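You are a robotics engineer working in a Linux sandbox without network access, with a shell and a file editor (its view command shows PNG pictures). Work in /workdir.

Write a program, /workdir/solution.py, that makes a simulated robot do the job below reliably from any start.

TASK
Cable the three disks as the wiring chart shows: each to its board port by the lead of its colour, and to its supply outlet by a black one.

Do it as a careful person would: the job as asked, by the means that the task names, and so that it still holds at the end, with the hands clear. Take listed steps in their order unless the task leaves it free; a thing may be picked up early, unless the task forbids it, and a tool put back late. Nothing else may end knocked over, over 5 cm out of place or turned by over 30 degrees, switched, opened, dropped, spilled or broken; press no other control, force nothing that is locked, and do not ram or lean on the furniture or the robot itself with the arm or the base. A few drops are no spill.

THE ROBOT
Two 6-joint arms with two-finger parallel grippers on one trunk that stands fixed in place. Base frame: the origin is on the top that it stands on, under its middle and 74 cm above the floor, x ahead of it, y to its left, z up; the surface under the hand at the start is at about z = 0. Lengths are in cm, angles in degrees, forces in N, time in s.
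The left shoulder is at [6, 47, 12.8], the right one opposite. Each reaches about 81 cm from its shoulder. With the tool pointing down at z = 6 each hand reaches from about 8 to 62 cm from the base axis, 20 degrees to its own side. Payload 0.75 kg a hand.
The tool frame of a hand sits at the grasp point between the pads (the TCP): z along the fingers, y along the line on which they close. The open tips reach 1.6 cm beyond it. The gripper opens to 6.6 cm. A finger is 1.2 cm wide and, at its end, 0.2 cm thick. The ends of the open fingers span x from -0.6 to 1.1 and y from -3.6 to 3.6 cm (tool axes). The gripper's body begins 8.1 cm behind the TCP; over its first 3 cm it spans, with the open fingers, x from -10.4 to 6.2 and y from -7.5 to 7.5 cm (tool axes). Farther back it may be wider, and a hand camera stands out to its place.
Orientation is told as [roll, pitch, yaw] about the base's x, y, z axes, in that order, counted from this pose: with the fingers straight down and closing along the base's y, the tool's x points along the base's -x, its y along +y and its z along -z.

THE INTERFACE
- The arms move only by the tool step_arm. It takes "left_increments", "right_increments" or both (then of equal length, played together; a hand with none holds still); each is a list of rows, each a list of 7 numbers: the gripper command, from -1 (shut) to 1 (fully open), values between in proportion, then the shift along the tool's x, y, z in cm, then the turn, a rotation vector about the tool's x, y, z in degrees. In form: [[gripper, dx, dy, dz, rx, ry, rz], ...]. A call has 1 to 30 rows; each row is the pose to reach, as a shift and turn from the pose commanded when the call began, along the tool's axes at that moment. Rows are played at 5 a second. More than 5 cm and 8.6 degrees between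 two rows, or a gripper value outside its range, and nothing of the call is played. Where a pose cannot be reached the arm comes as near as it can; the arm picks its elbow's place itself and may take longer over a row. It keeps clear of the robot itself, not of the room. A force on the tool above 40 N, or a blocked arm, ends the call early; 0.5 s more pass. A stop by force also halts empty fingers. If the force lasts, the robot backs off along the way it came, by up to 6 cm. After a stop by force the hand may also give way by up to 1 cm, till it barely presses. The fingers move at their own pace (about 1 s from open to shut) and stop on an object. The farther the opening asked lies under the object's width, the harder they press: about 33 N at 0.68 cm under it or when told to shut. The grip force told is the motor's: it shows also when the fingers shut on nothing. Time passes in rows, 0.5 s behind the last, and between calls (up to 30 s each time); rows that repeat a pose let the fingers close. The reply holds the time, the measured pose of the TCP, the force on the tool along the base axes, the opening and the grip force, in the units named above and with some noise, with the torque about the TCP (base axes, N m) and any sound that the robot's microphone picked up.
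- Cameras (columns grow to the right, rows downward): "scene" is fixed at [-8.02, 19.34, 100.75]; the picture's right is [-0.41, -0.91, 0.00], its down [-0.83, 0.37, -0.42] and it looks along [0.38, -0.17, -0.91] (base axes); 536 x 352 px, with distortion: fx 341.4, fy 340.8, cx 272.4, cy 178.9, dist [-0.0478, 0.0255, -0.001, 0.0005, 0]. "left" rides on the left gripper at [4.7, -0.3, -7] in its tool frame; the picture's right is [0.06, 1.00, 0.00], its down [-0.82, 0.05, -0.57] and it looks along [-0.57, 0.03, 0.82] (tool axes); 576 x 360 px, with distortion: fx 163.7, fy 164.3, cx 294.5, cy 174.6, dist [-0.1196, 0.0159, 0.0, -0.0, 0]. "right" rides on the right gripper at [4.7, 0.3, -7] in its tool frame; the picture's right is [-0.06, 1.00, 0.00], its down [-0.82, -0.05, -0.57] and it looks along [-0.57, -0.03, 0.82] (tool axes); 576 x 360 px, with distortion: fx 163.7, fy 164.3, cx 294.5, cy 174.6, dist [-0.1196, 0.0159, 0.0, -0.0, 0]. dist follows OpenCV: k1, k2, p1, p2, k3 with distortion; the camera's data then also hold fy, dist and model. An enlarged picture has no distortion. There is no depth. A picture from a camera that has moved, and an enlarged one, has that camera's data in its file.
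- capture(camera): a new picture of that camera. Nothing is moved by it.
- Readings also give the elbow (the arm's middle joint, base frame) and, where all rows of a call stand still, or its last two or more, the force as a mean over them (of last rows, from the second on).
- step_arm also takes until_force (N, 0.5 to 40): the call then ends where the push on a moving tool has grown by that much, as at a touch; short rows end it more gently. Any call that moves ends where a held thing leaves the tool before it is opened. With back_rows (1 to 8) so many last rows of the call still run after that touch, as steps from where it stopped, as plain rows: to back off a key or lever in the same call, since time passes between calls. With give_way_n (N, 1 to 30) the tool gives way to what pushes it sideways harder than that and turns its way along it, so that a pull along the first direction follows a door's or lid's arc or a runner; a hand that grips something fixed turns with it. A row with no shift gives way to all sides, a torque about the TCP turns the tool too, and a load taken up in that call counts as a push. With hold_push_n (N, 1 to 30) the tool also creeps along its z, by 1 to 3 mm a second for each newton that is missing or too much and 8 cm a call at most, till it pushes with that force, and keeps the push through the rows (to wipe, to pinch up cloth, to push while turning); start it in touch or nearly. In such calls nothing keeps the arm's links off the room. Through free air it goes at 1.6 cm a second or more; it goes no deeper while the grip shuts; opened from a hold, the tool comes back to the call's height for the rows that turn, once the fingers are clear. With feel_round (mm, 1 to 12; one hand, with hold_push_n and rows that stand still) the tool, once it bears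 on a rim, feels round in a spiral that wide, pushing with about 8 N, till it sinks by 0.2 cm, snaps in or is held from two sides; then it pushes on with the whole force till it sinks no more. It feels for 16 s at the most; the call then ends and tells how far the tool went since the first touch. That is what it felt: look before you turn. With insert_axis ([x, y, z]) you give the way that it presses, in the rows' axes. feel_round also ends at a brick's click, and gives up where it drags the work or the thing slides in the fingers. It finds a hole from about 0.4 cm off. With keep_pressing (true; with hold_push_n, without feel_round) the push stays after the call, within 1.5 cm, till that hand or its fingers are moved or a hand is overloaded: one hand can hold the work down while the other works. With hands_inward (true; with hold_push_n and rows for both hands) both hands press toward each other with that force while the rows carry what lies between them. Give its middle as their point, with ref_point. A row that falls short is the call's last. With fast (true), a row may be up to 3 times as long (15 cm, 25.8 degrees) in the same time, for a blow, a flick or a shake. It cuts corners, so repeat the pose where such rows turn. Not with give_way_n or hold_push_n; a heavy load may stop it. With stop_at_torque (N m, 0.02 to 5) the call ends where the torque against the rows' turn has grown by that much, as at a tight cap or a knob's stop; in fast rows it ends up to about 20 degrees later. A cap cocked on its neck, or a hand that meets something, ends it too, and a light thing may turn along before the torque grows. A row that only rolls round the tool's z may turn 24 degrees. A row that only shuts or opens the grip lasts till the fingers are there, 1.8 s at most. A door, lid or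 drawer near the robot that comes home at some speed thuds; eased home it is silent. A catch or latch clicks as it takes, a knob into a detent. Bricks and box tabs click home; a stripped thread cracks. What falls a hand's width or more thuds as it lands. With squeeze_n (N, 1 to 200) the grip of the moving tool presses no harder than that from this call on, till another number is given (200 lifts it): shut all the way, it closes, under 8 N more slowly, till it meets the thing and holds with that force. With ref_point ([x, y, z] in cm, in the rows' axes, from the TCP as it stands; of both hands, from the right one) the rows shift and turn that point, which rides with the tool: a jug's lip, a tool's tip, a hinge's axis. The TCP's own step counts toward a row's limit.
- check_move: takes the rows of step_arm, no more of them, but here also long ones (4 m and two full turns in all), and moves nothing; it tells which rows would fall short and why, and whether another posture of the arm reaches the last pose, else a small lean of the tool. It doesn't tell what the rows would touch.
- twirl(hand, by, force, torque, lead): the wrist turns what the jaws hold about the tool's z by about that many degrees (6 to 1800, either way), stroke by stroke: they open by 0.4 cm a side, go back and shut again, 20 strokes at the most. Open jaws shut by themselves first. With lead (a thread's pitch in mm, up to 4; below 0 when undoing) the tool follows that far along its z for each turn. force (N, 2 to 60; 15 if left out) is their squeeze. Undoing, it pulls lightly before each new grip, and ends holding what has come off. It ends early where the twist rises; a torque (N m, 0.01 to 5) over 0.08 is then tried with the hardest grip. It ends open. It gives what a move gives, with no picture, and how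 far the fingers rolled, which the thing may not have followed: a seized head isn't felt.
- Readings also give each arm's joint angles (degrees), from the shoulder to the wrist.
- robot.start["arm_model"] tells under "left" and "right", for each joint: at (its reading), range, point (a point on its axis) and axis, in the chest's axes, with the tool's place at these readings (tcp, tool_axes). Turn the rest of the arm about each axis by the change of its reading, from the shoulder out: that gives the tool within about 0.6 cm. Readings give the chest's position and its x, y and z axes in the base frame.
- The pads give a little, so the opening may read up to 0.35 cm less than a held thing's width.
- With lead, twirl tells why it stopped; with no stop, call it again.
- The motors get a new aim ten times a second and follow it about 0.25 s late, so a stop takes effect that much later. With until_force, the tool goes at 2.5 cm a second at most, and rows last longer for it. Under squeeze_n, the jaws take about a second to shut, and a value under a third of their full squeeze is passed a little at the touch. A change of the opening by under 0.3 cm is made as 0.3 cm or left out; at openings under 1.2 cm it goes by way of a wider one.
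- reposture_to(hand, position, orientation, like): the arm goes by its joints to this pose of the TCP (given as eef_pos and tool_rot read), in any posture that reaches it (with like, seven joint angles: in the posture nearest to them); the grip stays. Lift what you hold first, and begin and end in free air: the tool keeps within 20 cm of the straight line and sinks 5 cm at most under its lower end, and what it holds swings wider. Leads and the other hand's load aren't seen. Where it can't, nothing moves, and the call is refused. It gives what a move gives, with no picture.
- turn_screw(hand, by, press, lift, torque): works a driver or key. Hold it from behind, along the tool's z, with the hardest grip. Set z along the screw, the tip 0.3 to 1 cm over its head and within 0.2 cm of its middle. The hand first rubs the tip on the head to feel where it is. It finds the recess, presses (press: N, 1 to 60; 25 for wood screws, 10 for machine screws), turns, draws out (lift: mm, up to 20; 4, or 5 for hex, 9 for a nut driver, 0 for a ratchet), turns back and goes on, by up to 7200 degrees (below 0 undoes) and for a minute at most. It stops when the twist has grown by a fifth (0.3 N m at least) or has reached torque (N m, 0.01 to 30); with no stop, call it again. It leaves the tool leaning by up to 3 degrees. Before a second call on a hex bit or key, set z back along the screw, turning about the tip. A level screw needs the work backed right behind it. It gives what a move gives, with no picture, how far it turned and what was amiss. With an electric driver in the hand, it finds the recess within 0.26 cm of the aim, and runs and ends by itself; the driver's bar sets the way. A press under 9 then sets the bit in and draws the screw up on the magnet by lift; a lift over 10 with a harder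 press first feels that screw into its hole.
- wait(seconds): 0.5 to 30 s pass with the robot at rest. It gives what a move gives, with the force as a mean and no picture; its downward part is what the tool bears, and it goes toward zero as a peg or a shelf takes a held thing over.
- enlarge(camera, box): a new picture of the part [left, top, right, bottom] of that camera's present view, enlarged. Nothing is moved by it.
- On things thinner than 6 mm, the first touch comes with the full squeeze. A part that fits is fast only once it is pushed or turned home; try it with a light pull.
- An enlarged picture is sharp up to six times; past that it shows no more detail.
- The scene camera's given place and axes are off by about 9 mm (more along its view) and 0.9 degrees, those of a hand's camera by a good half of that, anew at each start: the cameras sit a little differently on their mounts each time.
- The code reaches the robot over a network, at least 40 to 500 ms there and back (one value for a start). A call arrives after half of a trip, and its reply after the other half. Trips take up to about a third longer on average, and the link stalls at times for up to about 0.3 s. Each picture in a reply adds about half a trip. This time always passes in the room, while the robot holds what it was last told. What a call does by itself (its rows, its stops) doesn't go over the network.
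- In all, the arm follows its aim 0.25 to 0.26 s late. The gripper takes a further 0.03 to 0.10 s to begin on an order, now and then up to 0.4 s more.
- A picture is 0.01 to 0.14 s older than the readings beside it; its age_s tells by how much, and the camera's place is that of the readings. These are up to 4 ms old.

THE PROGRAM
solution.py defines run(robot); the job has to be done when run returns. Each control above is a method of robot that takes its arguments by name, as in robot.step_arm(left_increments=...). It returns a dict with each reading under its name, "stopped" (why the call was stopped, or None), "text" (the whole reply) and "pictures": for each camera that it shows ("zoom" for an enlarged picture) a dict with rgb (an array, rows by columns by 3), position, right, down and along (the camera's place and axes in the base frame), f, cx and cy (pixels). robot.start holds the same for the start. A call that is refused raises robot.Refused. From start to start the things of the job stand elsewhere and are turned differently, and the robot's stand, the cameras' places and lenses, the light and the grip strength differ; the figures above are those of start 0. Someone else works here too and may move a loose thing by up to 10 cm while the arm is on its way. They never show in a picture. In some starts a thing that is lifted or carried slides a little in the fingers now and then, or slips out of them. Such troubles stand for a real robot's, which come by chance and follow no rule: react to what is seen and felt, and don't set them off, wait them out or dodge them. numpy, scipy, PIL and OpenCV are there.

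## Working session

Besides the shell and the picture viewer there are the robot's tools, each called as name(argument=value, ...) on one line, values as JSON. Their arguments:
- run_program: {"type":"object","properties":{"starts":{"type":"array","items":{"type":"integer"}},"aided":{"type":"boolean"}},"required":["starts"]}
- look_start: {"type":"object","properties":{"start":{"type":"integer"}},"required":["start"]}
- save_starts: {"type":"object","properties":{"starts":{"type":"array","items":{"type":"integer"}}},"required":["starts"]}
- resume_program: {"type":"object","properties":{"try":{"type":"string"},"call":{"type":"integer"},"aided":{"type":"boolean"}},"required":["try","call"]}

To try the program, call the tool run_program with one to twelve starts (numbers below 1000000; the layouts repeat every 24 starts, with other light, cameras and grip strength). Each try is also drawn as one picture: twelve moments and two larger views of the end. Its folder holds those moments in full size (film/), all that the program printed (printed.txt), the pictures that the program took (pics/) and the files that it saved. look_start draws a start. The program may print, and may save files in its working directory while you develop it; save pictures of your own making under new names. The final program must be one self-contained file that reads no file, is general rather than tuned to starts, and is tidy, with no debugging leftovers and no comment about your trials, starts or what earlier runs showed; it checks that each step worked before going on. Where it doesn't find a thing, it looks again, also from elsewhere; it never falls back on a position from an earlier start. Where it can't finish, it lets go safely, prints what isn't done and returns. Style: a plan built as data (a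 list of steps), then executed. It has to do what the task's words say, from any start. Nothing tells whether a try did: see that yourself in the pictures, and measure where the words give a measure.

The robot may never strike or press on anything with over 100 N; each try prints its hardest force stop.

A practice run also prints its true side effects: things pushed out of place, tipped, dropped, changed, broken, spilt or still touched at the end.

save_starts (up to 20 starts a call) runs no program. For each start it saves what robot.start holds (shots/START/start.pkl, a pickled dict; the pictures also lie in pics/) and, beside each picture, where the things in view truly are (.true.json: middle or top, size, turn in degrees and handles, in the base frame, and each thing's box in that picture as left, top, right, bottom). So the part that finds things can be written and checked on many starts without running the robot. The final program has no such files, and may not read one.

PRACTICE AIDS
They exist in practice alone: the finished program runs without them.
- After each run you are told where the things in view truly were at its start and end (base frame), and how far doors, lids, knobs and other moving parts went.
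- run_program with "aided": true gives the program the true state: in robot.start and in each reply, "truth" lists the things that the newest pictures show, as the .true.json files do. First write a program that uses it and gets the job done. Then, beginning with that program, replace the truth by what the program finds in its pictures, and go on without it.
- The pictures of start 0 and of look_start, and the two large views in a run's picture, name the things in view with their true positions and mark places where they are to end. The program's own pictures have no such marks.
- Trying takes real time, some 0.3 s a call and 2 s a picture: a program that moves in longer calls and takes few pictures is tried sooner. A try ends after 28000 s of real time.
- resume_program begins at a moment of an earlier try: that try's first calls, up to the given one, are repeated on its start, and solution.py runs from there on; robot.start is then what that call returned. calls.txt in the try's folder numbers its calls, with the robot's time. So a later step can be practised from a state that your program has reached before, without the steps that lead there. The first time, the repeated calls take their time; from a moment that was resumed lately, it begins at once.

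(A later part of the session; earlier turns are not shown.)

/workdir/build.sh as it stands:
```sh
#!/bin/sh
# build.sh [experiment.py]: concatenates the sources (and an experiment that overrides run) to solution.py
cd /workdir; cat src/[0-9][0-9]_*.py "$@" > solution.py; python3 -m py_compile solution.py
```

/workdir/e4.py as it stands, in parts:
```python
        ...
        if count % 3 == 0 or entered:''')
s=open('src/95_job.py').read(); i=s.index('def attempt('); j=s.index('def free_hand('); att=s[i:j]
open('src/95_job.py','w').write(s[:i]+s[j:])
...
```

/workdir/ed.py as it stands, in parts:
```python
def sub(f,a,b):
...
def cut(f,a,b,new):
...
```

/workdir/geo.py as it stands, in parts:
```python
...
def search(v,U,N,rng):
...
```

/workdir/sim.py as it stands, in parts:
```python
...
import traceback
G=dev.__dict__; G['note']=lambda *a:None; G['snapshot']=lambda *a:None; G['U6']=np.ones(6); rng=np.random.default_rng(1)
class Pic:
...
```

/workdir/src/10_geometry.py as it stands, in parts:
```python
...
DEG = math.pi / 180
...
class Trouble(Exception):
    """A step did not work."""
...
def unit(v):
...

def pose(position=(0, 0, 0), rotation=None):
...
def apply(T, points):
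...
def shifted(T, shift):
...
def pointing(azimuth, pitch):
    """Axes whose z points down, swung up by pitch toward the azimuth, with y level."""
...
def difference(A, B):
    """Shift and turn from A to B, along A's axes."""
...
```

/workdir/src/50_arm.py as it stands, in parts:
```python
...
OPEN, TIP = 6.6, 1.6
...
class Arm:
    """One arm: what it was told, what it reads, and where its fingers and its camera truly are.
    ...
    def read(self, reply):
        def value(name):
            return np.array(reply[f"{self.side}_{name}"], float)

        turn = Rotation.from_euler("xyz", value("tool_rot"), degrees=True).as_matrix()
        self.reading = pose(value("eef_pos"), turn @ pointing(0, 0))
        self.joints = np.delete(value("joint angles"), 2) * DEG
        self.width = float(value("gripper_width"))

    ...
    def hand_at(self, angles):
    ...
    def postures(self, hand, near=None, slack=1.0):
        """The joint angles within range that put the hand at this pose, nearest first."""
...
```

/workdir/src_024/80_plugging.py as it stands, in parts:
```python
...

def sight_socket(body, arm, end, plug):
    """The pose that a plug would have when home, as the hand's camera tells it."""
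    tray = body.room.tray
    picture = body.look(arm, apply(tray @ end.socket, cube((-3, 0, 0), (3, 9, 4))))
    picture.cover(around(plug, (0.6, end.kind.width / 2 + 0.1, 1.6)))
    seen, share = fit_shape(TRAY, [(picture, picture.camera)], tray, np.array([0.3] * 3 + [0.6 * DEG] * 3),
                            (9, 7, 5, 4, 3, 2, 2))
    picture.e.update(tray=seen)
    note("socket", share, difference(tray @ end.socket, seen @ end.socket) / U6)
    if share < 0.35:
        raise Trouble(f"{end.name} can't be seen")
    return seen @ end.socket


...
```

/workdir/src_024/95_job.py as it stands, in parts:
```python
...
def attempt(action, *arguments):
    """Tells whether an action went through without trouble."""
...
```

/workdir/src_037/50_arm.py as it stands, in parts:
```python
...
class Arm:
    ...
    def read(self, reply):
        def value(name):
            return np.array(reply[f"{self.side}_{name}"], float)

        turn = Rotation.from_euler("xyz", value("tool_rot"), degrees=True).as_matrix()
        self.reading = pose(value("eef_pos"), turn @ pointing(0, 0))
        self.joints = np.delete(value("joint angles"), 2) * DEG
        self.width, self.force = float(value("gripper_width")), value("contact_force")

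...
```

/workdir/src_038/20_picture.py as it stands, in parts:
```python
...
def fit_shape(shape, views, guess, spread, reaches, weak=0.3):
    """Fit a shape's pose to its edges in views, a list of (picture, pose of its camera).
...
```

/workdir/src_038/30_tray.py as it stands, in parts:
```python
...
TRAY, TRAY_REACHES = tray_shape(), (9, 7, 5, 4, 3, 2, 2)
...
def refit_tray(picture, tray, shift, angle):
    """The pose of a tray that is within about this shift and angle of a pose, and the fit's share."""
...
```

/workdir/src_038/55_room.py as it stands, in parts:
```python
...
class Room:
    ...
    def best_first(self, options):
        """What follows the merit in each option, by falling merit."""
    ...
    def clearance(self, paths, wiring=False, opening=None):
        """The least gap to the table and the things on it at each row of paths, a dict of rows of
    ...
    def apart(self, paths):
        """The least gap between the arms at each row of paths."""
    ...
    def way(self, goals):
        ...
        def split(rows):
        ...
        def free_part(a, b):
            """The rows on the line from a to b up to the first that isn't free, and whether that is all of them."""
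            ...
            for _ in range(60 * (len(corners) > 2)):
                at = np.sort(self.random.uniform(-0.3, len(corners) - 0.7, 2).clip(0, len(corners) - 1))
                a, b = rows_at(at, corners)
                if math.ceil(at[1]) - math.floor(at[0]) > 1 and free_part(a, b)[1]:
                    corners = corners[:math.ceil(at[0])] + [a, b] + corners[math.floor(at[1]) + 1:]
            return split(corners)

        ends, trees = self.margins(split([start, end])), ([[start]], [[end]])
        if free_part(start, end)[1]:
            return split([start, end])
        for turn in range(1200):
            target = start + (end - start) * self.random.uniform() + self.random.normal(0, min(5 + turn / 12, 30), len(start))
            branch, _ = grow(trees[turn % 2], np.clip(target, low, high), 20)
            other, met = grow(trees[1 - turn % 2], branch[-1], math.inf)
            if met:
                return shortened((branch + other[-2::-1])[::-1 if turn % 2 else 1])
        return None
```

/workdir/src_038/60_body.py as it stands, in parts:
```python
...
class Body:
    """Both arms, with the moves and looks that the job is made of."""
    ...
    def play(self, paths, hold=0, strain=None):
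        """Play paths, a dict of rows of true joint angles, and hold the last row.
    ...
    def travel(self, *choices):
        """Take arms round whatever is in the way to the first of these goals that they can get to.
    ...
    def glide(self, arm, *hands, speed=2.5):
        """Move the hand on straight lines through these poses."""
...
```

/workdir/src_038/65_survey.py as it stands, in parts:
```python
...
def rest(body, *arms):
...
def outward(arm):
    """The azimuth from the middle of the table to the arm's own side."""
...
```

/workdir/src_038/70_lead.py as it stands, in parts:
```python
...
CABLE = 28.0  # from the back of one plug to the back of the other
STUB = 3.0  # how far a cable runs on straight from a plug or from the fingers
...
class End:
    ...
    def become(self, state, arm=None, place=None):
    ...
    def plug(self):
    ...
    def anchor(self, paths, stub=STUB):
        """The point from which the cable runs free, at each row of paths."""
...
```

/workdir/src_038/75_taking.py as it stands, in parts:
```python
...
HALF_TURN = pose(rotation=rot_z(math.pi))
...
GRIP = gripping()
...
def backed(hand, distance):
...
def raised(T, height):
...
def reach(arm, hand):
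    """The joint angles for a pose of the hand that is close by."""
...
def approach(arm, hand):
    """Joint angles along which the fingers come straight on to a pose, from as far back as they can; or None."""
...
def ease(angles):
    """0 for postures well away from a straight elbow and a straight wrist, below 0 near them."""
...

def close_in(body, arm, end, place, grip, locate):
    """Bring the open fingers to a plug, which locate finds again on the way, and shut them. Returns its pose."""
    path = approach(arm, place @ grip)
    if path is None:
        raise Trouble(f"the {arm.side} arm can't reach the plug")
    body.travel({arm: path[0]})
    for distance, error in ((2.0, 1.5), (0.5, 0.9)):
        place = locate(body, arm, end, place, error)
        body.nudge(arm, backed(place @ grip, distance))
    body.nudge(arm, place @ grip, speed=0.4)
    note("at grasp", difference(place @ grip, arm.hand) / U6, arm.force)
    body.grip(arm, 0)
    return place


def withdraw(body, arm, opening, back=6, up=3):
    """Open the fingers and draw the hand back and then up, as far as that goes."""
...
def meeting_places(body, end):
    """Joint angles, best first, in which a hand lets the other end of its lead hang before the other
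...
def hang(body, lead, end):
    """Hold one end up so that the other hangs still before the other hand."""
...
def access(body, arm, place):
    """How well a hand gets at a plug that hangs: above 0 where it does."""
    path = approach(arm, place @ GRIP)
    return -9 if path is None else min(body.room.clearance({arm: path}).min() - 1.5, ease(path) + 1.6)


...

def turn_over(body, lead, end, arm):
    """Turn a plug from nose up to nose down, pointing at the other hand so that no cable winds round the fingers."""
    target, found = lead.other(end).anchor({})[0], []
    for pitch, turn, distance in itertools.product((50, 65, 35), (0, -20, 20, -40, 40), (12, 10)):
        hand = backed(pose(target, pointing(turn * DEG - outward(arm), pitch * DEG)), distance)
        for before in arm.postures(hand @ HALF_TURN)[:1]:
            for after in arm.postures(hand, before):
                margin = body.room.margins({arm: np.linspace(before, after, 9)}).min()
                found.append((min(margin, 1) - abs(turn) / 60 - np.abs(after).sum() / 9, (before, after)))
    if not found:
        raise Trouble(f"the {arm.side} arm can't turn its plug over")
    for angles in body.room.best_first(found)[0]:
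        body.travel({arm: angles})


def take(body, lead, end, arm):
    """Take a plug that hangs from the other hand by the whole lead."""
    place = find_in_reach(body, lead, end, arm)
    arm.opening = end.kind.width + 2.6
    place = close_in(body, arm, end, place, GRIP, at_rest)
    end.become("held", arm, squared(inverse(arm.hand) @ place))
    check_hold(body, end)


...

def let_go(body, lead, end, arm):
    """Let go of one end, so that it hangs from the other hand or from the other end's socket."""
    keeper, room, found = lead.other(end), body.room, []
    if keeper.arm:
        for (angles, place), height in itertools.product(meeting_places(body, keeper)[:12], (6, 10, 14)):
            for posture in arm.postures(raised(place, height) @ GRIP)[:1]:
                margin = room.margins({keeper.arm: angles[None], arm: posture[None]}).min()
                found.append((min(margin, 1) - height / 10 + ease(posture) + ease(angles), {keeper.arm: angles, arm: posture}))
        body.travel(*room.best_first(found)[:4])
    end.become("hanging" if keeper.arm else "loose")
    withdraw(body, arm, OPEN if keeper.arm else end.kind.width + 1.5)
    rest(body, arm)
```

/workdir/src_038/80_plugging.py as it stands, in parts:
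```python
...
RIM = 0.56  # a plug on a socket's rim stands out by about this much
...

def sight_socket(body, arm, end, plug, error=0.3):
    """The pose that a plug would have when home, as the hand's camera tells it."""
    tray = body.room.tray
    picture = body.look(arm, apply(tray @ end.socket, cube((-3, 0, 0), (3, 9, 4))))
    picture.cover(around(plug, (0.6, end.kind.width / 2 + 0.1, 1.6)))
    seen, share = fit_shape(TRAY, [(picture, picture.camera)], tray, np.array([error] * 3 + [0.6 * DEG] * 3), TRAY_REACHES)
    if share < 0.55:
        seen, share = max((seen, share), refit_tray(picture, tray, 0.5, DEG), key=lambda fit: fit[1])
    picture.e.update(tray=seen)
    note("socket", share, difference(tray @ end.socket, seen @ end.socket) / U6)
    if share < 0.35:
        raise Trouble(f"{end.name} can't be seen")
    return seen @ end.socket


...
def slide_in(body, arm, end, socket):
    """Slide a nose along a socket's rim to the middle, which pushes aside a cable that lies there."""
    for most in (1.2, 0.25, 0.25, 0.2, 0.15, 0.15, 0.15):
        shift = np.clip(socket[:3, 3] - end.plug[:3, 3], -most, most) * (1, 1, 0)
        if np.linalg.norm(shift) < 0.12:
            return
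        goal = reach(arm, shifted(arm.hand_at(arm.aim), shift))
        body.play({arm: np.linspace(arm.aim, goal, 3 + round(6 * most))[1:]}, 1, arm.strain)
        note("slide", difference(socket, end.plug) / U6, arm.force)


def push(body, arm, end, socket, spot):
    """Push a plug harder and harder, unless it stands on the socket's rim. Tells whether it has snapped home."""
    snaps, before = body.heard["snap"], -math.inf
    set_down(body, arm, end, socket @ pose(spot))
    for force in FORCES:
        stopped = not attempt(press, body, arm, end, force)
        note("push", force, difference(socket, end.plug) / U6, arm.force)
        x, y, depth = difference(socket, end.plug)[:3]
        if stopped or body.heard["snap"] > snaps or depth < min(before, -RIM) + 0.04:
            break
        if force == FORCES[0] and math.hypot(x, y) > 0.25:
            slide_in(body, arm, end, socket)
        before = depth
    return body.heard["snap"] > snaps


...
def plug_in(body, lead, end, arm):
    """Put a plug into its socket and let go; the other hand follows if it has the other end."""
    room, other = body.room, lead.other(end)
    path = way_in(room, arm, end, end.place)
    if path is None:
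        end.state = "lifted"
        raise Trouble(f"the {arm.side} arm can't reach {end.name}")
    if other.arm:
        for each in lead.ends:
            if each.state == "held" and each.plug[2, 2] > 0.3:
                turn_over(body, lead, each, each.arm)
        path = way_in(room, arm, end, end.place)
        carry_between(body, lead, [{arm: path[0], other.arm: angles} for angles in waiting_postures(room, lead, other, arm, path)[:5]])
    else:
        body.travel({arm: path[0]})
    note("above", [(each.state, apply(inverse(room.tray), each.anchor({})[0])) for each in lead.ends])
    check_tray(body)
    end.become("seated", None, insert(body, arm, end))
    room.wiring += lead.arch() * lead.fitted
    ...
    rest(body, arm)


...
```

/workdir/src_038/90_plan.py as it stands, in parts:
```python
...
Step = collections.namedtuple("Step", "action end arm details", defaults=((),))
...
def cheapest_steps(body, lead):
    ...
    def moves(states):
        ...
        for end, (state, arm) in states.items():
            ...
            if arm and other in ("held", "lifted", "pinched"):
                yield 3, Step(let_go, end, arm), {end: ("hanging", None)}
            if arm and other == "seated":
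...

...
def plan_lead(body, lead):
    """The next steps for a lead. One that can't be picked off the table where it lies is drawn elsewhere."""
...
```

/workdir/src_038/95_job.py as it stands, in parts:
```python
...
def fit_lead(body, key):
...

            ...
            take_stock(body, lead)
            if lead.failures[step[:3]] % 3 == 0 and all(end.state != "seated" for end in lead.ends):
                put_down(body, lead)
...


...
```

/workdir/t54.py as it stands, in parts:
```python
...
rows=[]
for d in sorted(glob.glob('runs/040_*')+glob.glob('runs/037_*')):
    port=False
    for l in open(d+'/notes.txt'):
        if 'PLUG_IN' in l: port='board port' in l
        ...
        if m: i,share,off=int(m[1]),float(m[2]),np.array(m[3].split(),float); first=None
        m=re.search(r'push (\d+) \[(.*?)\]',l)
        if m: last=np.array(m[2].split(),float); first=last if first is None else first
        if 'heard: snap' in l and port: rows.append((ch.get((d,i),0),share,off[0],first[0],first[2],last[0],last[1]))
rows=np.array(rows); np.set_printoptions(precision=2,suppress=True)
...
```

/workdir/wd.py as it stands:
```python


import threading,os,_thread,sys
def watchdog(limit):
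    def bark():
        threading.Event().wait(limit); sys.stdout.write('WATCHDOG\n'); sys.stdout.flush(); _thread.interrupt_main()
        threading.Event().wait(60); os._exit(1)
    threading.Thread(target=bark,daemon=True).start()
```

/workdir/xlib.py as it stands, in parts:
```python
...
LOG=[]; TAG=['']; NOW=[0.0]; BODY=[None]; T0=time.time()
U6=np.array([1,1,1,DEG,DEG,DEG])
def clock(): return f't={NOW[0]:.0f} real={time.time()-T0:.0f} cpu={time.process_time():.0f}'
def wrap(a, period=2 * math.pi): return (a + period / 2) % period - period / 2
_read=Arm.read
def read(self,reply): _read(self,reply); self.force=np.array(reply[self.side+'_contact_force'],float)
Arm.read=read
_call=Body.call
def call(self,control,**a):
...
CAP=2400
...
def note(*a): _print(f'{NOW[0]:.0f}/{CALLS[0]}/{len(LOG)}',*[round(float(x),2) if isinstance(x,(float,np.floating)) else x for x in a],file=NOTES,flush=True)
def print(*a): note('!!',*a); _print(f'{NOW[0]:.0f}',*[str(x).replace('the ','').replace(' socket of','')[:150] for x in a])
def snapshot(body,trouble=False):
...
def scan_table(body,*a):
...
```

```bash
cd /workdir && export OMP_NUM_THREADS=1 && python3 - <<'E'
import glob,re,numpy as np
deep=[]
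for d in sorted(glob.glob('runs/040_*')+glob.glob('runs/037_*')):
    seq=[]
    for l in open(d+'/notes.txt'):
        if ' spot ' in l: seq=[]
        m=re.search(r'push (\d+) \[(.*?)\]',l)
        if m: seq.append(float(m[2].split()[2]))
        if 'heard: snap' in l and seq: deep.append(max(seq))
print(np.sort(deep)[-12:])
from ed import *
sub('src/80_plugging.py','''def sight_socket(body, arm, end, plug, error=0.3):
    """The pose that a plug would have when home, as the hand's camera tells it."""
    tray = body.room.tray
''','''def sight_socket(body, arm, end, plug):
    """The pose that a plug would have when home, as the hand's camera tells it.

    Edges that run side by side can be mistaken for each other, so the fit is begun from several places."""
    def fit(shift):
        return fit_shape(TRAY, [(picture, picture.camera)], tray @ pose(shift), np.array([0.3] * 3 + [0.6 * DEG] * 3), TRAY_REACHES)

    tray = body.room.tray
''')
sub('src/80_plugging.py','''    seen, share = fit_shape(TRAY, [(picture, picture.camera)], tray, np.array([error] * 3 + [0.6 * DEG] * 3), TRAY_REACHES)
    if share < 0.55:
        seen, share = max((seen, share), refit_tray(picture, tray, 0.5, DEG), key=lambda fit: fit[1])
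''','''    seen, share = fit((0, 0, 0))
    others = [fit((k, y, k)) for y in (0, -0.25, 0.25, -0.5, 0.5) for k in (0, -0.16, 0.16)]
    for other, better in others + [refit_tray(picture, tray, 0.5, DEG)]:
        if better > share + 0.08:
            seen, share = other, better
''')
sub('src/80_plugging.py','''    """Push a plug harder and harder, unless it stands on the socket's rim. Tells whether it has snapped home."""''',
'''    """Push a plug harder and harder, unless it stands on the rim or has slid off. Tells whether it has snapped home."""''')
sub('src/80_plugging.py','''or depth < min(before, -RIM) + 0.04:''','''or not min(before, -RIM) + 0.04 < depth < 0.8 - math.hypot(x, y):''')
sub('src/80_plugging.py','''        if np.linalg.norm(shift) < 0.12:
''','''        if np.linalg.norm(shift) < 0.12 or end.plug[2, 3] < socket[2, 3]:
''')
# bearing
sub('src/50_arm.py','''self.width = float(value("gripper_width"))''','''self.width, self.force = float(value("gripper_width")), value("contact_force")''')
sub('src/75_taking.py','''    note("at grasp", difference(place @ grip, arm.hand) / U6, arm.force)
''','''    ease_off(body, arm)
    note("at grasp", difference(place @ grip, arm.hand) / U6, arm.force)
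''')
sub('src/75_taking.py','''def close_in(body''','''def ease_off(body, arm):
    """Take the load off fingertips that bear on the table."""
    for _ in range(4):
        if arm.force[2] > 9 and apply(arm.hand, (0, 0, TIP))[2] < 1:
            note("ease", apply(arm.hand, (0, 0, TIP)), arm.force)
            body.play({arm: [reach(arm, raised(arm.hand_at(arm.aim), 0.05))]}, hold=1)


def close_in(body''')
# collisions at goals
sub('src/55_room.py','''        if free_part(start, end)[1]:
''','''        if ends[:2, 1].min() < -2.5:
            return None
        if free_part(start, end)[1]:
''')
sub('src/75_taking.py','''    path = approach(arm, place @ GRIP)
    return -9 if path is None else min(body.room.clearance({arm: path}).min() - 1.5, ease(path) + 1.6)
''','''    room, path = body.room, approach(arm, place @ GRIP)
    if path is None:
        return -9
    return min(room.clearance({arm: path}).min() - 1.5, room.apart({arm: path}).min() - 1.5, ease(path) + 1.6)
''')
cut('src/75_taking.py','def turn_over(','def take(','''def one_over_other(body, lead, upper):
    """Hold this end of a lead nose up, and the other one nose down a little over where it would hang."""
    room, lower, found = body.room, lead.other(upper), []
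    for (angles, place), height in itertools.product(meeting_places(body, upper)[:12], (3, 6, 10, 14)):
        for posture in lower.arm.postures(raised(place, height) @ GRIP)[:1]:
            margin = room.margins({upper.arm: angles[None], lower.arm: posture[None]}).min()
            found.append((min(margin, 1) - height / 5 + ease(posture) + ease(angles), {upper.arm: angles, lower.arm: posture}))
    body.travel(*room.best_first(found)[:4])


def ways_to_turn(room, lead, end):
    """Joint angles, best first, before and after a half turn of a hand that points at the other end of its lead."""
    arm, target, found = end.arm, lead.other(end).anchor({})[0], []
    for pitch, turn, distance in itertools.product((50, 65, 35), (0, -20, 20, -40, 40), (12, 10)):
        hand = backed(pose(target, pointing(turn * DEG - outward(arm), pitch * DEG)), distance)
        for before in arm.postures(hand @ HALF_TURN)[:1]:
            for after in arm.postures(hand, before):
                margins = room.margins({arm: np.linspace(before, after, 9)})
                if margins[:2].min() > -1.2:
                    found.append((min(margins.min(), 1) - abs(turn) / 60 - np.abs(after).sum() / 9, (before, after)))
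    return room.best_first(found)


def turn_over(body, lead, end):
    """Turn a plug from nose up to nose down so that no cable winds round the fingers; if need be, where there is more room."""
    if not ways_to_turn(body.room, lead, end):
        note("elsewhere")
        one_over_other(body, lead, end)
    ways = ways_to_turn(body.room, lead, end)
    if not ways:
        raise Trouble(f"the {end.arm.side} arm can't turn its plug over")
    for angles in ways[0]:
        body.travel({end.arm: angles})


''')
sub('src/80_plugging.py','turn_over(body, lead, each, each.arm)','turn_over(body, lead, each)')
s=open('src/75_taking.py').read()
s=s[:s.index('def let_go(')]+'''def straighten(body, lead, end):
    """Draw a plug away from the other one till the cable is straight, for it keeps its bends."""
    arm, chord = end.arm, (end.anchor({}) - lead.other(end).anchor({}))[0]
    note("straighten", chord, end.plug[:3, 2], lead.other(end).plug[:3, 2])
    body.glide(arm, shifted(arm.hand_at(arm.aim), unit(chord) * (CABLE - 2 * STUB) - chord), speed=1.2)
    note("straight", arm.force, lead.other(end).arm.force)
    snapshot(body)


def let_go(body, lead, end, arm):
    """Let go of one end, so that it hangs from the other hand or from the other end's socket."""
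    keeper = lead.other(end)
    if keeper.arm:
        one_over_other(body, lead, keeper)
        attempt(straighten, body, lead, end)
    end.become("hanging" if keeper.arm else "loose")
    withdraw(body, arm, OPEN if keeper.arm else end.kind.width + 1.5)
    rest(body, arm)


'''
open('src/75_taking.py','w').write(s)
sub('src/90_plan.py','yield 3, Step(let_go','yield 7, Step(let_go')
sub('src/95_job.py','% 3 == 0 and','% 4 == 0 and')
E
sed -n '/^def turn_over/,/^def take/p' src/75_taking.py | tail -5; cat x11.py | head -40
```

```text
[-0.14 -0.13 -0.13 -0.12 -0.12 -0.1  -0.09 -0.08 -0.08 -0.07 -0.06 -0.02]
    for angles in ways[0]:
        body.travel({end.arm: angles})


def take(body, lead, end, arm):


_insert=insert
def insert(body,arm,end):
    global FORCES
    F=FORCES; FORCES=F[:2]
    try:
        for x,y in ((0,0.9),(-0.35,0.6),(0.35,0.6),(-0.35,-0.3)):
            socket=line_up(body,arm,end); note('spot',(x,y))
            push(body,arm,end,socket,(x,y,0)); draw_out(body,arm,end,socket)
    finally: FORCES=F
    return _insert(body,arm,end)
JOB=[(survey,),(fit_lead,(2,'data'))]; CAP=520
```

```bash
cd /workdir && export OMP_NUM_THREADS=1 && cat > x13.py <<'E'


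def swaps(body):
    key=(2,'data') if body.room.tray[0,3]>32.5 else (1,'power')
    lead=body.room.lead=body.leads[key]
    scan_table(body,lead.colour,0)
    def do(step):
        note(step.action.__name__.upper(), step.arm.side, step.end.name, len(LOG), clock()); TAG[0] = step.action.__name__
        step.action(body,lead,step.end,step.arm,*step.details)
    for step in plan_lead(body,lead):
        do(step)
        if step.action is take: break
    upper=lead.other(step.end)
    for k in range(3):
        arm=upper.arm
        do(Step(let_go,upper,arm)); do(Step(take,upper,arm)); upper=lead.other(upper)
    raise Enough
def once(body):
    attempt(swaps,body); raise Enough
JOB=[(survey,),(once,)]; CAP=480
E
./build.sh wd.py xlib.py x13.py && (timeout 200 python3 sim.py "(3,16)" v > s1.txt 2>&1 & timeout 200 python3 sim.py "(5,21)" v > s2.txt 2>&1; wait; cut -c1-220 s1.txt s2.txt)
```

```text
Traceback (most recent call last):
  File "/workdir/sim.py", line 59, in <module>
    for n in eval(sys.argv[1]): simulate(n,verbose=len(sys.argv)>2)
                                ~~~~~~~~^^^^^^^^^^^^^^^^^^^^^^^^^^^
  File "/workdir/sim.py", line 51, in simulate
    step.action(body,lead,step.end,step.arm,*step.details)
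    ~~~~~~~~~~~^^^^^^^^^^^^^^^^^^^^^^^^^^^^^^^^^^^^^^^^^^^
  File "<string>", line 1964, in take
  File "<string>", line 1914, in find_in_reach
  File "<string>", line 1893, in find_hanging
NameError: name 'wrap' is not defined
Traceback (most recent call last):
  File "/workdir/sim.py", line 59, in <module>
    for n in eval(sys.argv[1]): simulate(n,verbose=len(sys.argv)>2)
                                ~~~~~~~~^^^^^^^^^^^^^^^^^^^^^^^^^^^
  File "/workdir/sim.py", line 51, in simulate
    step.action(body,lead,step.end,step.arm,*step.details)
    ~~~~~~~~~~~^^^^^^^^^^^^^^^^^^^^^^^^^^^^^^^^^^^^^^^^^^^
  File "<string>", line 1964, in take
  File "<string>", line 1914, in find_in_reach
  File "<string>", line 1893, in find_hanging
NameError: name 'wrap' is not defined
```

```bash
cd /workdir && export OMP_NUM_THREADS=1 && sed -i "s/^G=dev.__dict__; /G=dev.__dict__; G['wrap']=lambda a,p=0:a; /" sim.py && python3 - <<'E'
s=open('xlib.py').read()
a=s.index('_read=Arm.read'); b=s.index('_call=Body.call')
open('xlib.py','w').write(s[:a]+s[b:])
E
./build.sh wd.py xlib.py x13.py && (timeout 200 python3 sim.py "(3,16)" v > s1.txt 2>&1 & timeout 200 python3 sim.py "(5,21)" v > s2.txt 2>&1; wait; cut -c1-220 s1.txt s2.txt)
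```

```text
3 [32.22 -7.33] 22s rows 3328 singular 24
   yel2: pick-l1 take-r0 plug-r0 plug-l1
   blu3: pick-l1 take-r0 plug-r0 plug-l1
   bla3: pick-r1 hand-l1 take-r0 plug-r0 hand-r1 plug-r1
   bla2: pick-r1 hand-l1 take-r0 plug-r0 hand-r1 plug-r1
   bla1: pick-l0 take-r1 let_-l0[5s] take-l0 !!the hanging plug is nowhere to be seen @take/find_in_reach/find_hanging
   red1: pick-l0 take-r1 plug-l0 plug-r1
16 [ 28.28 -26.6 ] 27s rows 4330 singular 44
   yel2: pick-l0 take-r1 let_-l0 hand-l1 take-r0 plug-r0 hand-r1 plug-r1
   blu3: pick-l0 take-r1 let_-l0 hand-l1 take-r0 plug-r0 hand-r1 plug-r1
   bla3: pick-r1 hand-l1 take-r0 plug-r0 hand-r1 plug-r1
   bla2: pick-r1 hand-l1 take-r0 plug-r0 hand-r1 plug-r1
   bla1: pick-r1 hand-l1 take-r0 plug-r0 hand-r1 plug-r1
   red1: pick-r1 hand-l1 take-r0 plug-r0 hand-r1 plug-r1
5 [23.03 -6.43] 32s rows 3394 singular 54
   yel2: pick-l1 take-r0 plug-r0 plug-l1
   blu3: pick-l1 take-r0 plug-r0 plug-l1
   bla3: pick-r1 hand-l1 take-r0 plug-r0 hand-r1 plug-r1
   bla2: pick-r1 hand-l1 take-r0 plug-r0 hand-r1 plug-r1
   bla1: pick-r1 take-l0[5s] plug-l0 plug-r1
   red1: pick-l0 take-r1[4s] plug-l0[4s] plug-r1
21 [26.36 -6.31] 28s rows 3611 singular 56
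   yel2: pick-l1 take-r0 plug-r0 plug-l1
   blu3: pick-l1 take-r0 plug-r0 plug-l1
   bla3: pick-r1 hand-l1 take-r0 plug-r0 hand-r1 plug-r1
   bla2: pick-r1 hand-l1 take-r0 plug-r0 hand-r1 plug-r1
   bla1: pick-r0 hand-l0 take-r1 plug-r1 hand-r0 plug-r0
   red1: pick-l0 take-r1 plug-l0[4s] plug-r1
```

run_program(starts=[243,240,257,263,261,258], aided=true)

```text
start 243: the program ran to its end; ended at 219 s after 99 calls; force stops 0; side effects: rig black2 lead a is still touched; picture: runs/041_start243/film.png
truly, at the start (base frame, cm): red data lead middle [17.9, 26.1, 0.2]; red data plug middle [17.3, 16.6, 0.4], turned 101.0 degrees; red data plug middle [22.0, 17.5, 0.4], turned 101.0 degrees; black power lead middle [17.2, -26.4, 0.3]; black power plug middle [12.6, -18.0, 0.4], turned -76.0 degrees; black power plug middle [17.3, -16.9, 0.6], turned -76.0 degrees; yellow data lead middle [35.6, 22.7, 0.2]; yellow data plug middle [32.1, 14.1, 0.4], turned 84.0 degrees; yellow data plug middle [36.8, 13.1, 0.4], turned 75.0 degrees; black power lead middle [33.0, -37.0, 0.3]; black power plug middle [31.2, -27.6, 0.4], turned -94.0 degrees; black power plug middle [36.0, -27.9, 0.6], turned -94.0 degrees; blue data lead middle [40.9, 27.7, 0.2]; blue data plug middle [38.6, 18.4, 0.4], turned 91.0 degrees; blue data plug middle [43.4, 18.5, 0.4], turned 91.0 degrees; black power lead middle [44.2, -42.3, 0.3]
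truly, at the end (base frame, cm): red data lead middle [17.9, 26.1, 0.2]; red data plug middle [17.3, 16.6, 0.4], turned 101.0 degrees; red data plug middle [22.0, 17.5, 0.4], turned 101.0 degrees; black power lead middle [17.2, -26.4, 0.3]; black power plug middle [12.6, -18.0, 0.4], turned -76.0 degrees; black power plug middle [17.3, -16.9, 0.6], turned -76.0 degrees; yellow data lead middle [35.6, 22.7, 0.2]; yellow data plug middle [32.1, 14.1, 0.4], turned 84.0 degrees; yellow data plug middle [36.8, 13.1, 0.4], turned 75.0 degrees; black power lead middle [14.5, 8.4, 33.2]; black power plug middle [15.3, 4.3, 48.5], turned 90.0 degrees; black power plug middle [18.2, 8.6, 17.5], turned 73.0 degrees; blue data lead middle [40.9, 27.7, 0.2]; blue data plug middle [38.6, 18.4, 0.4], turned 91.0 degrees; blue data plug middle [43.4, 18.5, 0.4], turned 91.0 degrees; black power lead middle [44.2, -42.3, 0.3]
218 swaps: hanging plug is nowhere to be seen
218 ENOUGH
218 END t=218 real=205 cpu=14 {}

start 240: the program ran to its end; ended at 378 s after 149 calls; force stops 0; side effects: rig yellow lead a is still touched; rig yellow lead b is still touched; picture: runs/041_start240/film.png
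truly, at the start (base frame, cm): red data lead middle [11.9, 16.0, 0.2]; red data plug middle [16.2, 7.5, 0.4], turned 102.0 degrees; black power lead middle [15.4, -26.2, 0.3]; black power plug middle [12.4, -17.1, 0.4], turned -86.0 degrees; black power plug middle [17.2, -16.8, 0.6], turned -86.0 degrees; yellow data lead middle [33.0, 27.6, 0.2]; yellow data plug middle [27.8, 19.7, 0.4], turned 71.0 degrees; yellow data plug middle [32.3, 18.1, 0.4], turned 71.0 degrees; black power lead middle [35.9, -38.6, 0.3]; black power plug middle [30.0, -31.2, 0.4], turned -66.0 degrees; black power plug middle [34.3, -29.2, 0.6], turned -66.0 degrees; blue data lead middle [42.3, 29.7, 0.2]; blue data plug middle [38.9, 21.8, 0.4], turned 96.0 degrees; blue data plug middle [43.7, 21.0, 0.4], turned 71.0 degrees; black power lead middle [43.3, -35.7, 0.3]; black power plug middle [40.9, -26.5, 0.4], turned -90.0 degrees
truly, at the end (base frame, cm): red data lead middle [11.9, 16.0, 0.2]; red data plug middle [11.5, 6.5, 0.4], turned 102.0 degrees; red data plug middle [16.2, 7.5, 0.4], turned 102.0 degrees; black power lead middle [15.4, -26.2, 0.3]; black power plug middle [12.4, -17.1, 0.4], turned -86.0 degrees; black power plug middle [17.2, -16.8, 0.6], turned -86.0 degrees; yellow data lead middle [11.2, 13.0, 33.2]; yellow data plug middle [10.1, 12.6, 17.4], turned 40.0 degrees; yellow data plug middle [9.8, 17.9, 47.3], turned -90.0 degrees; black power lead middle [35.9, -38.6, 0.3]; black power plug middle [30.0, -31.2, 0.4], turned -66.0 degrees; black power plug middle [34.3, -29.2, 0.6], turned -66.0 degrees; blue data lead middle [42.3, 29.7, 0.2]; blue data plug middle [38.9, 21.8, 0.4], turned 96.0 degrees; blue data plug middle [43.7, 21.0, 0.4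], turned 71.0 degrees; black power lead middle [43.3, -35.7, 0.3]
378 ENOUGH
378 END t=378 real=378 cpu=24 {}

start 257: the program ran to its end; ended at 305 s after 120 calls; force stops 0; side effects: rig yellow lead b is still touched; rig yellow lead is still touched; picture: runs/041_start257/film.png
truly, at the start (base frame, cm): red data lead middle [21.9, 23.8, 0.2]; red data plug middle [17.3, 15.4, 0.4], turned 76.0 degrees; red data plug middle [21.9, 14.3, 0.4], turned 76.0 degrees; black power lead middle [21.0, -36.9, 0.3]; black power plug middle [14.8, -29.6, 0.4], turned -64.0 degrees; black power plug middle [19.2, -27.5, 0.6], turned -64.0 degrees; yellow data lead middle [28.9, 24.5, 0.2]; yellow data plug middle [26.6, 15.2, 0.4], turned 91.0 degrees; yellow data plug middle [31.4, 15.3, 0.4], turned 91.0 degrees; black power lead middle [39.6, -39.4, 0.6]; black power plug middle [31.4, -34.7, 0.4], turned -43.0 degrees; black power plug middle [34.8, -31.0, 0.6], turned -47.0 degrees; blue data lead middle [42.8, 23.2, 0.2]; blue data plug middle [44.1, 13.7, 0.4], turned 112.0 degrees; blue data plug middle [48.5, 15.6, 0.4], turned 112.0 degrees; black power lead middle [43.6, -39.1, 0.3]
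truly, at the end (base frame, cm): red data lead middle [21.6, 23.8, 0.2]; red data plug middle [17.3, 15.4, 0.4], turned 77.0 degrees; red data plug middle [21.8, 14.2, 0.4], turned 85.0 degrees; black power lead middle [21.0, -36.9, 0.3]; black power plug middle [14.8, -29.6, 0.4], turned -64.0 degrees; black power plug middle [19.2, -27.5, 0.6], turned -64.0 degrees; yellow data lead middle [9.5, -6.8, 33.2]; yellow data plug middle [9.9, -7.9, 18.7], turned 117.0 degrees; yellow data plug middle [10.9, -12.0, 47.0], turned -89.0 degrees; black power lead middle [39.6, -39.4, 0.6]; black power plug middle [31.4, -34.7, 0.4], turned -43.0 degrees; black power plug middle [34.8, -31.0, 0.6], turned -47.0 degrees; blue data lead middle [42.8, 23.2, 0.2]; blue data plug middle [44.1, 13.7, 0.4], turned 112.0 degrees; blue data plug middle [48.5, 15.6, 0.4], turned 112.0 degrees; black power lead middle [43.6, -39.1, 0.3]
305 swaps: plug isn't where it was
305 ENOUGH
305 END t=305 real=306 cpu=19 {}

start 263: the program ran to its end; ended at 470 s after 169 calls; force stops 0; side effects: rig yellow lead a is still touched; rig yellow lead b is still touched; picture: runs/041_start263/film.png
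truly, at the start (base frame, cm): red data lead middle [18.9, 31.6, 0.2]; red data plug middle [14.0, 23.5, 0.4], turned 74.0 degrees; red data plug middle [18.6, 22.1, 0.4], turned 74.0 degrees; black power lead middle [18.0, -23.8, 0.3]; black power plug middle [11.4, -16.8, 0.4], turned -61.0 degrees; black power plug middle [15.7, -14.5, 0.6], turned -61.0 degrees; yellow data lead middle [32.4, 33.3, 0.2]; yellow data plug middle [28.3, 24.8, 0.4], turned 85.0 degrees; yellow data plug middle [33.0, 24.0, 0.4], turned 74.0 degrees; black power lead middle [32.4, -33.3, 0.3]; black power plug middle [30.4, -24.0, 0.4], turned -92.0 degrees; black power plug middle [35.2, -24.2, 0.6], turned -92.0 degrees; blue data lead middle [42.8, 33.4, 0.2]; blue data plug middle [38.8, 25.2, 0.4], turned 88.0 degrees; blue data plug middle [43.4, 23.9, 0.4], turned 74.0 degrees; black power lead middle [43.6, -34.4, 0.3]
truly, at the end (base frame, cm): red data lead middle [18.9, 31.6, 0.2]; red data plug middle [14.0, 23.5, 0.4], turned 74.0 degrees; red data plug middle [18.6, 22.1, 0.4], turned 74.0 degrees; black power lead middle [18.0, -23.8, 0.3]; black power plug middle [11.4, -16.8, 0.4], turned -61.0 degrees; black power plug middle [15.7, -14.5, 0.6], turned -61.0 degrees; yellow data lead middle [13.9, 15.6, 20.9]; yellow data plug middle [15.0, 15.7, 6.7], turned -8.0 degrees; yellow data plug middle [14.9, 18.9, 34.2], turned -91.0 degrees; black power lead middle [32.4, -33.3, 0.3]; black power plug middle [35.2, -24.2, 0.6], turned -92.0 degrees; blue data lead middle [42.8, 33.4, 0.2]; blue data plug middle [38.8, 25.2, 0.4], turned 88.0 degrees; blue data plug middle [43.4, 23.9, 0.4], turned 74.0 degrees; black power lead middle [43.6, -34.4, 0.3]; black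 power plug middle [43.4, -24.8, 0.4], turned -103.0 degrees
469 ENOUGH
469 END t=469 real=449 cpu=33 {}

start 261: the program ran to its end; ended at 368 s after 123 calls; force stops 0; side effects: rig black1 lead a is still touched; picture: runs/041_start261/film.png
truly, at the start (base frame, cm): red data lead middle [22.3, 28.7, 0.2]; red data plug middle [19.2, 19.6, 0.4], turned 92.0 degrees; red data plug middle [24.0, 20.0, 0.4], turned 77.0 degrees; black power lead middle [23.8, -37.1, 0.3]; black power plug middle [21.2, -28.0, 0.4], turned -89.0 degrees; black power plug middle [26.0, -27.9, 0.6], turned -89.0 degrees; yellow data lead middle [30.3, 24.8, 0.2]; yellow data plug middle [30.0, 15.3, 0.4], turned 103.0 degrees; yellow data plug middle [34.7, 16.4, 0.4], turned 103.0 degrees; black power lead middle [31.4, -40.6, 0.3]; black power plug middle [31.2, -31.1, 0.4], turned -104.0 degrees; black power plug middle [35.9, -32.2, 0.6], turned -104.0 degrees; blue data lead middle [49.0, 13.8, 0.2]; blue data plug middle [42.3, 7.1, 0.4], turned 60.0 degrees; blue data plug middle [46.4, 4.7, 0.4], turned 60.0 degrees; black power lead middle [49.8, -31.5, 0.3]
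truly, at the end (base frame, cm): red data lead middle [22.3, 28.7, 0.2]; red data plug middle [19.2, 19.6, 0.4], turned 92.0 degrees; red data plug middle [24.0, 20.0, 0.4], turned 77.0 degrees; black power lead middle [5.0, -17.2, 24.4]; black power plug middle [9.3, -15.9, 11.0], turned -13.0 degrees; yellow data lead middle [30.3, 24.8, 0.2]; yellow data plug middle [30.0, 15.3, 0.4], turned 103.0 degrees; yellow data plug middle [34.7, 16.4, 0.4], turned 103.0 degrees; black power lead middle [31.4, -40.6, 0.3]; black power plug middle [31.3, -31.1, 0.4], turned -103.0 degrees; black power plug middle [35.9, -32.2, 0.6], turned -104.0 degrees; blue data lead middle [49.0, 13.8, 0.2]; blue data plug middle [42.3, 7.1, 0.4], turned 60.0 degrees; blue data plug middle [46.4, 4.7, 0.4], turned 60.0 degrees; black power lead middle [49.8, -31.5, 0.3]; black power plug middle [44.0, -23.9, 0.4], turned -67.0 degrees
368 swaps: right arm can't get at hanging plug
368 ENOUGH
368 END t=368 real=364 cpu=31 {}

start 258: the program ran to its end; ended at 438 s after 160 calls; force stops 0; side effects: rig yellow lead a is still touched; rig yellow lead b is still touched; picture: runs/041_start258/film.png
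truly, at the start (base frame, cm): red data lead middle [13.2, 21.4, 0.2]; red data plug middle [9.0, 12.8, 0.4], turned 79.0 degrees; red data plug middle [13.7, 11.9, 0.4], turned 79.0 degrees; black power lead middle [6.5, -28.5, 0.3]; black power plug middle [8.9, -19.2, 0.4], turned -119.0 degrees; black power plug middle [13.1, -21.6, 0.6], turned -119.0 degrees; yellow data lead middle [31.7, 28.3, 0.2]; yellow data plug middle [29.8, 18.7, 0.4], turned 95.0 degrees; yellow data plug middle [34.4, 20.2, 0.4], turned 84.0 degrees; black power lead middle [27.4, -37.4, 0.3]; black power plug middle [29.5, -28.1, 0.4], turned -117.0 degrees; black power plug middle [33.7, -30.3, 0.6], turned -117.0 degrees; blue data lead middle [43.1, 26.7, 0.2]; blue data plug middle [40.0, 17.7, 0.4], turned 85.0 degrees; blue data plug middle [44.7, 17.3, 0.4], turned 85.0 degrees; black power lead middle [46.5, -37.9, 0.3]
truly, at the end (base frame, cm): red data lead middle [13.2, 21.4, 0.2]; red data plug middle [9.0, 12.8, 0.4], turned 79.0 degrees; red data plug middle [13.7, 11.9, 0.4], turned 79.0 degrees; black power lead middle [6.5, -28.5, 0.3]; black power plug middle [8.9, -19.2, 0.4], turned -119.0 degrees; black power plug middle [13.1, -21.6, 0.6], turned -119.0 degrees; yellow data lead middle [10.6, 14.4, 35.6]; yellow data plug middle [9.5, 18.0, 47.4], turned 88.0 degrees; yellow data plug middle [11.7, 15.4, 20.5], turned -41.0 degrees; black power lead middle [27.4, -37.4, 0.3]; black power plug middle [33.7, -30.3, 0.6], turned -117.0 degrees; blue data lead middle [43.4, 26.7, 0.2]; blue data plug middle [40.0, 17.7, 0.4], turned 76.0 degrees; blue data plug middle [44.7, 17.3, 0.4], turned 85.0 degrees; black power lead middle [46.5, -37.9, 0.3]; black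 power plug middle [45.1, -28.4, 0.4], turned -96.0 degrees
438 ENOUGH
438 END t=438 real=473 cpu=33 {}
```

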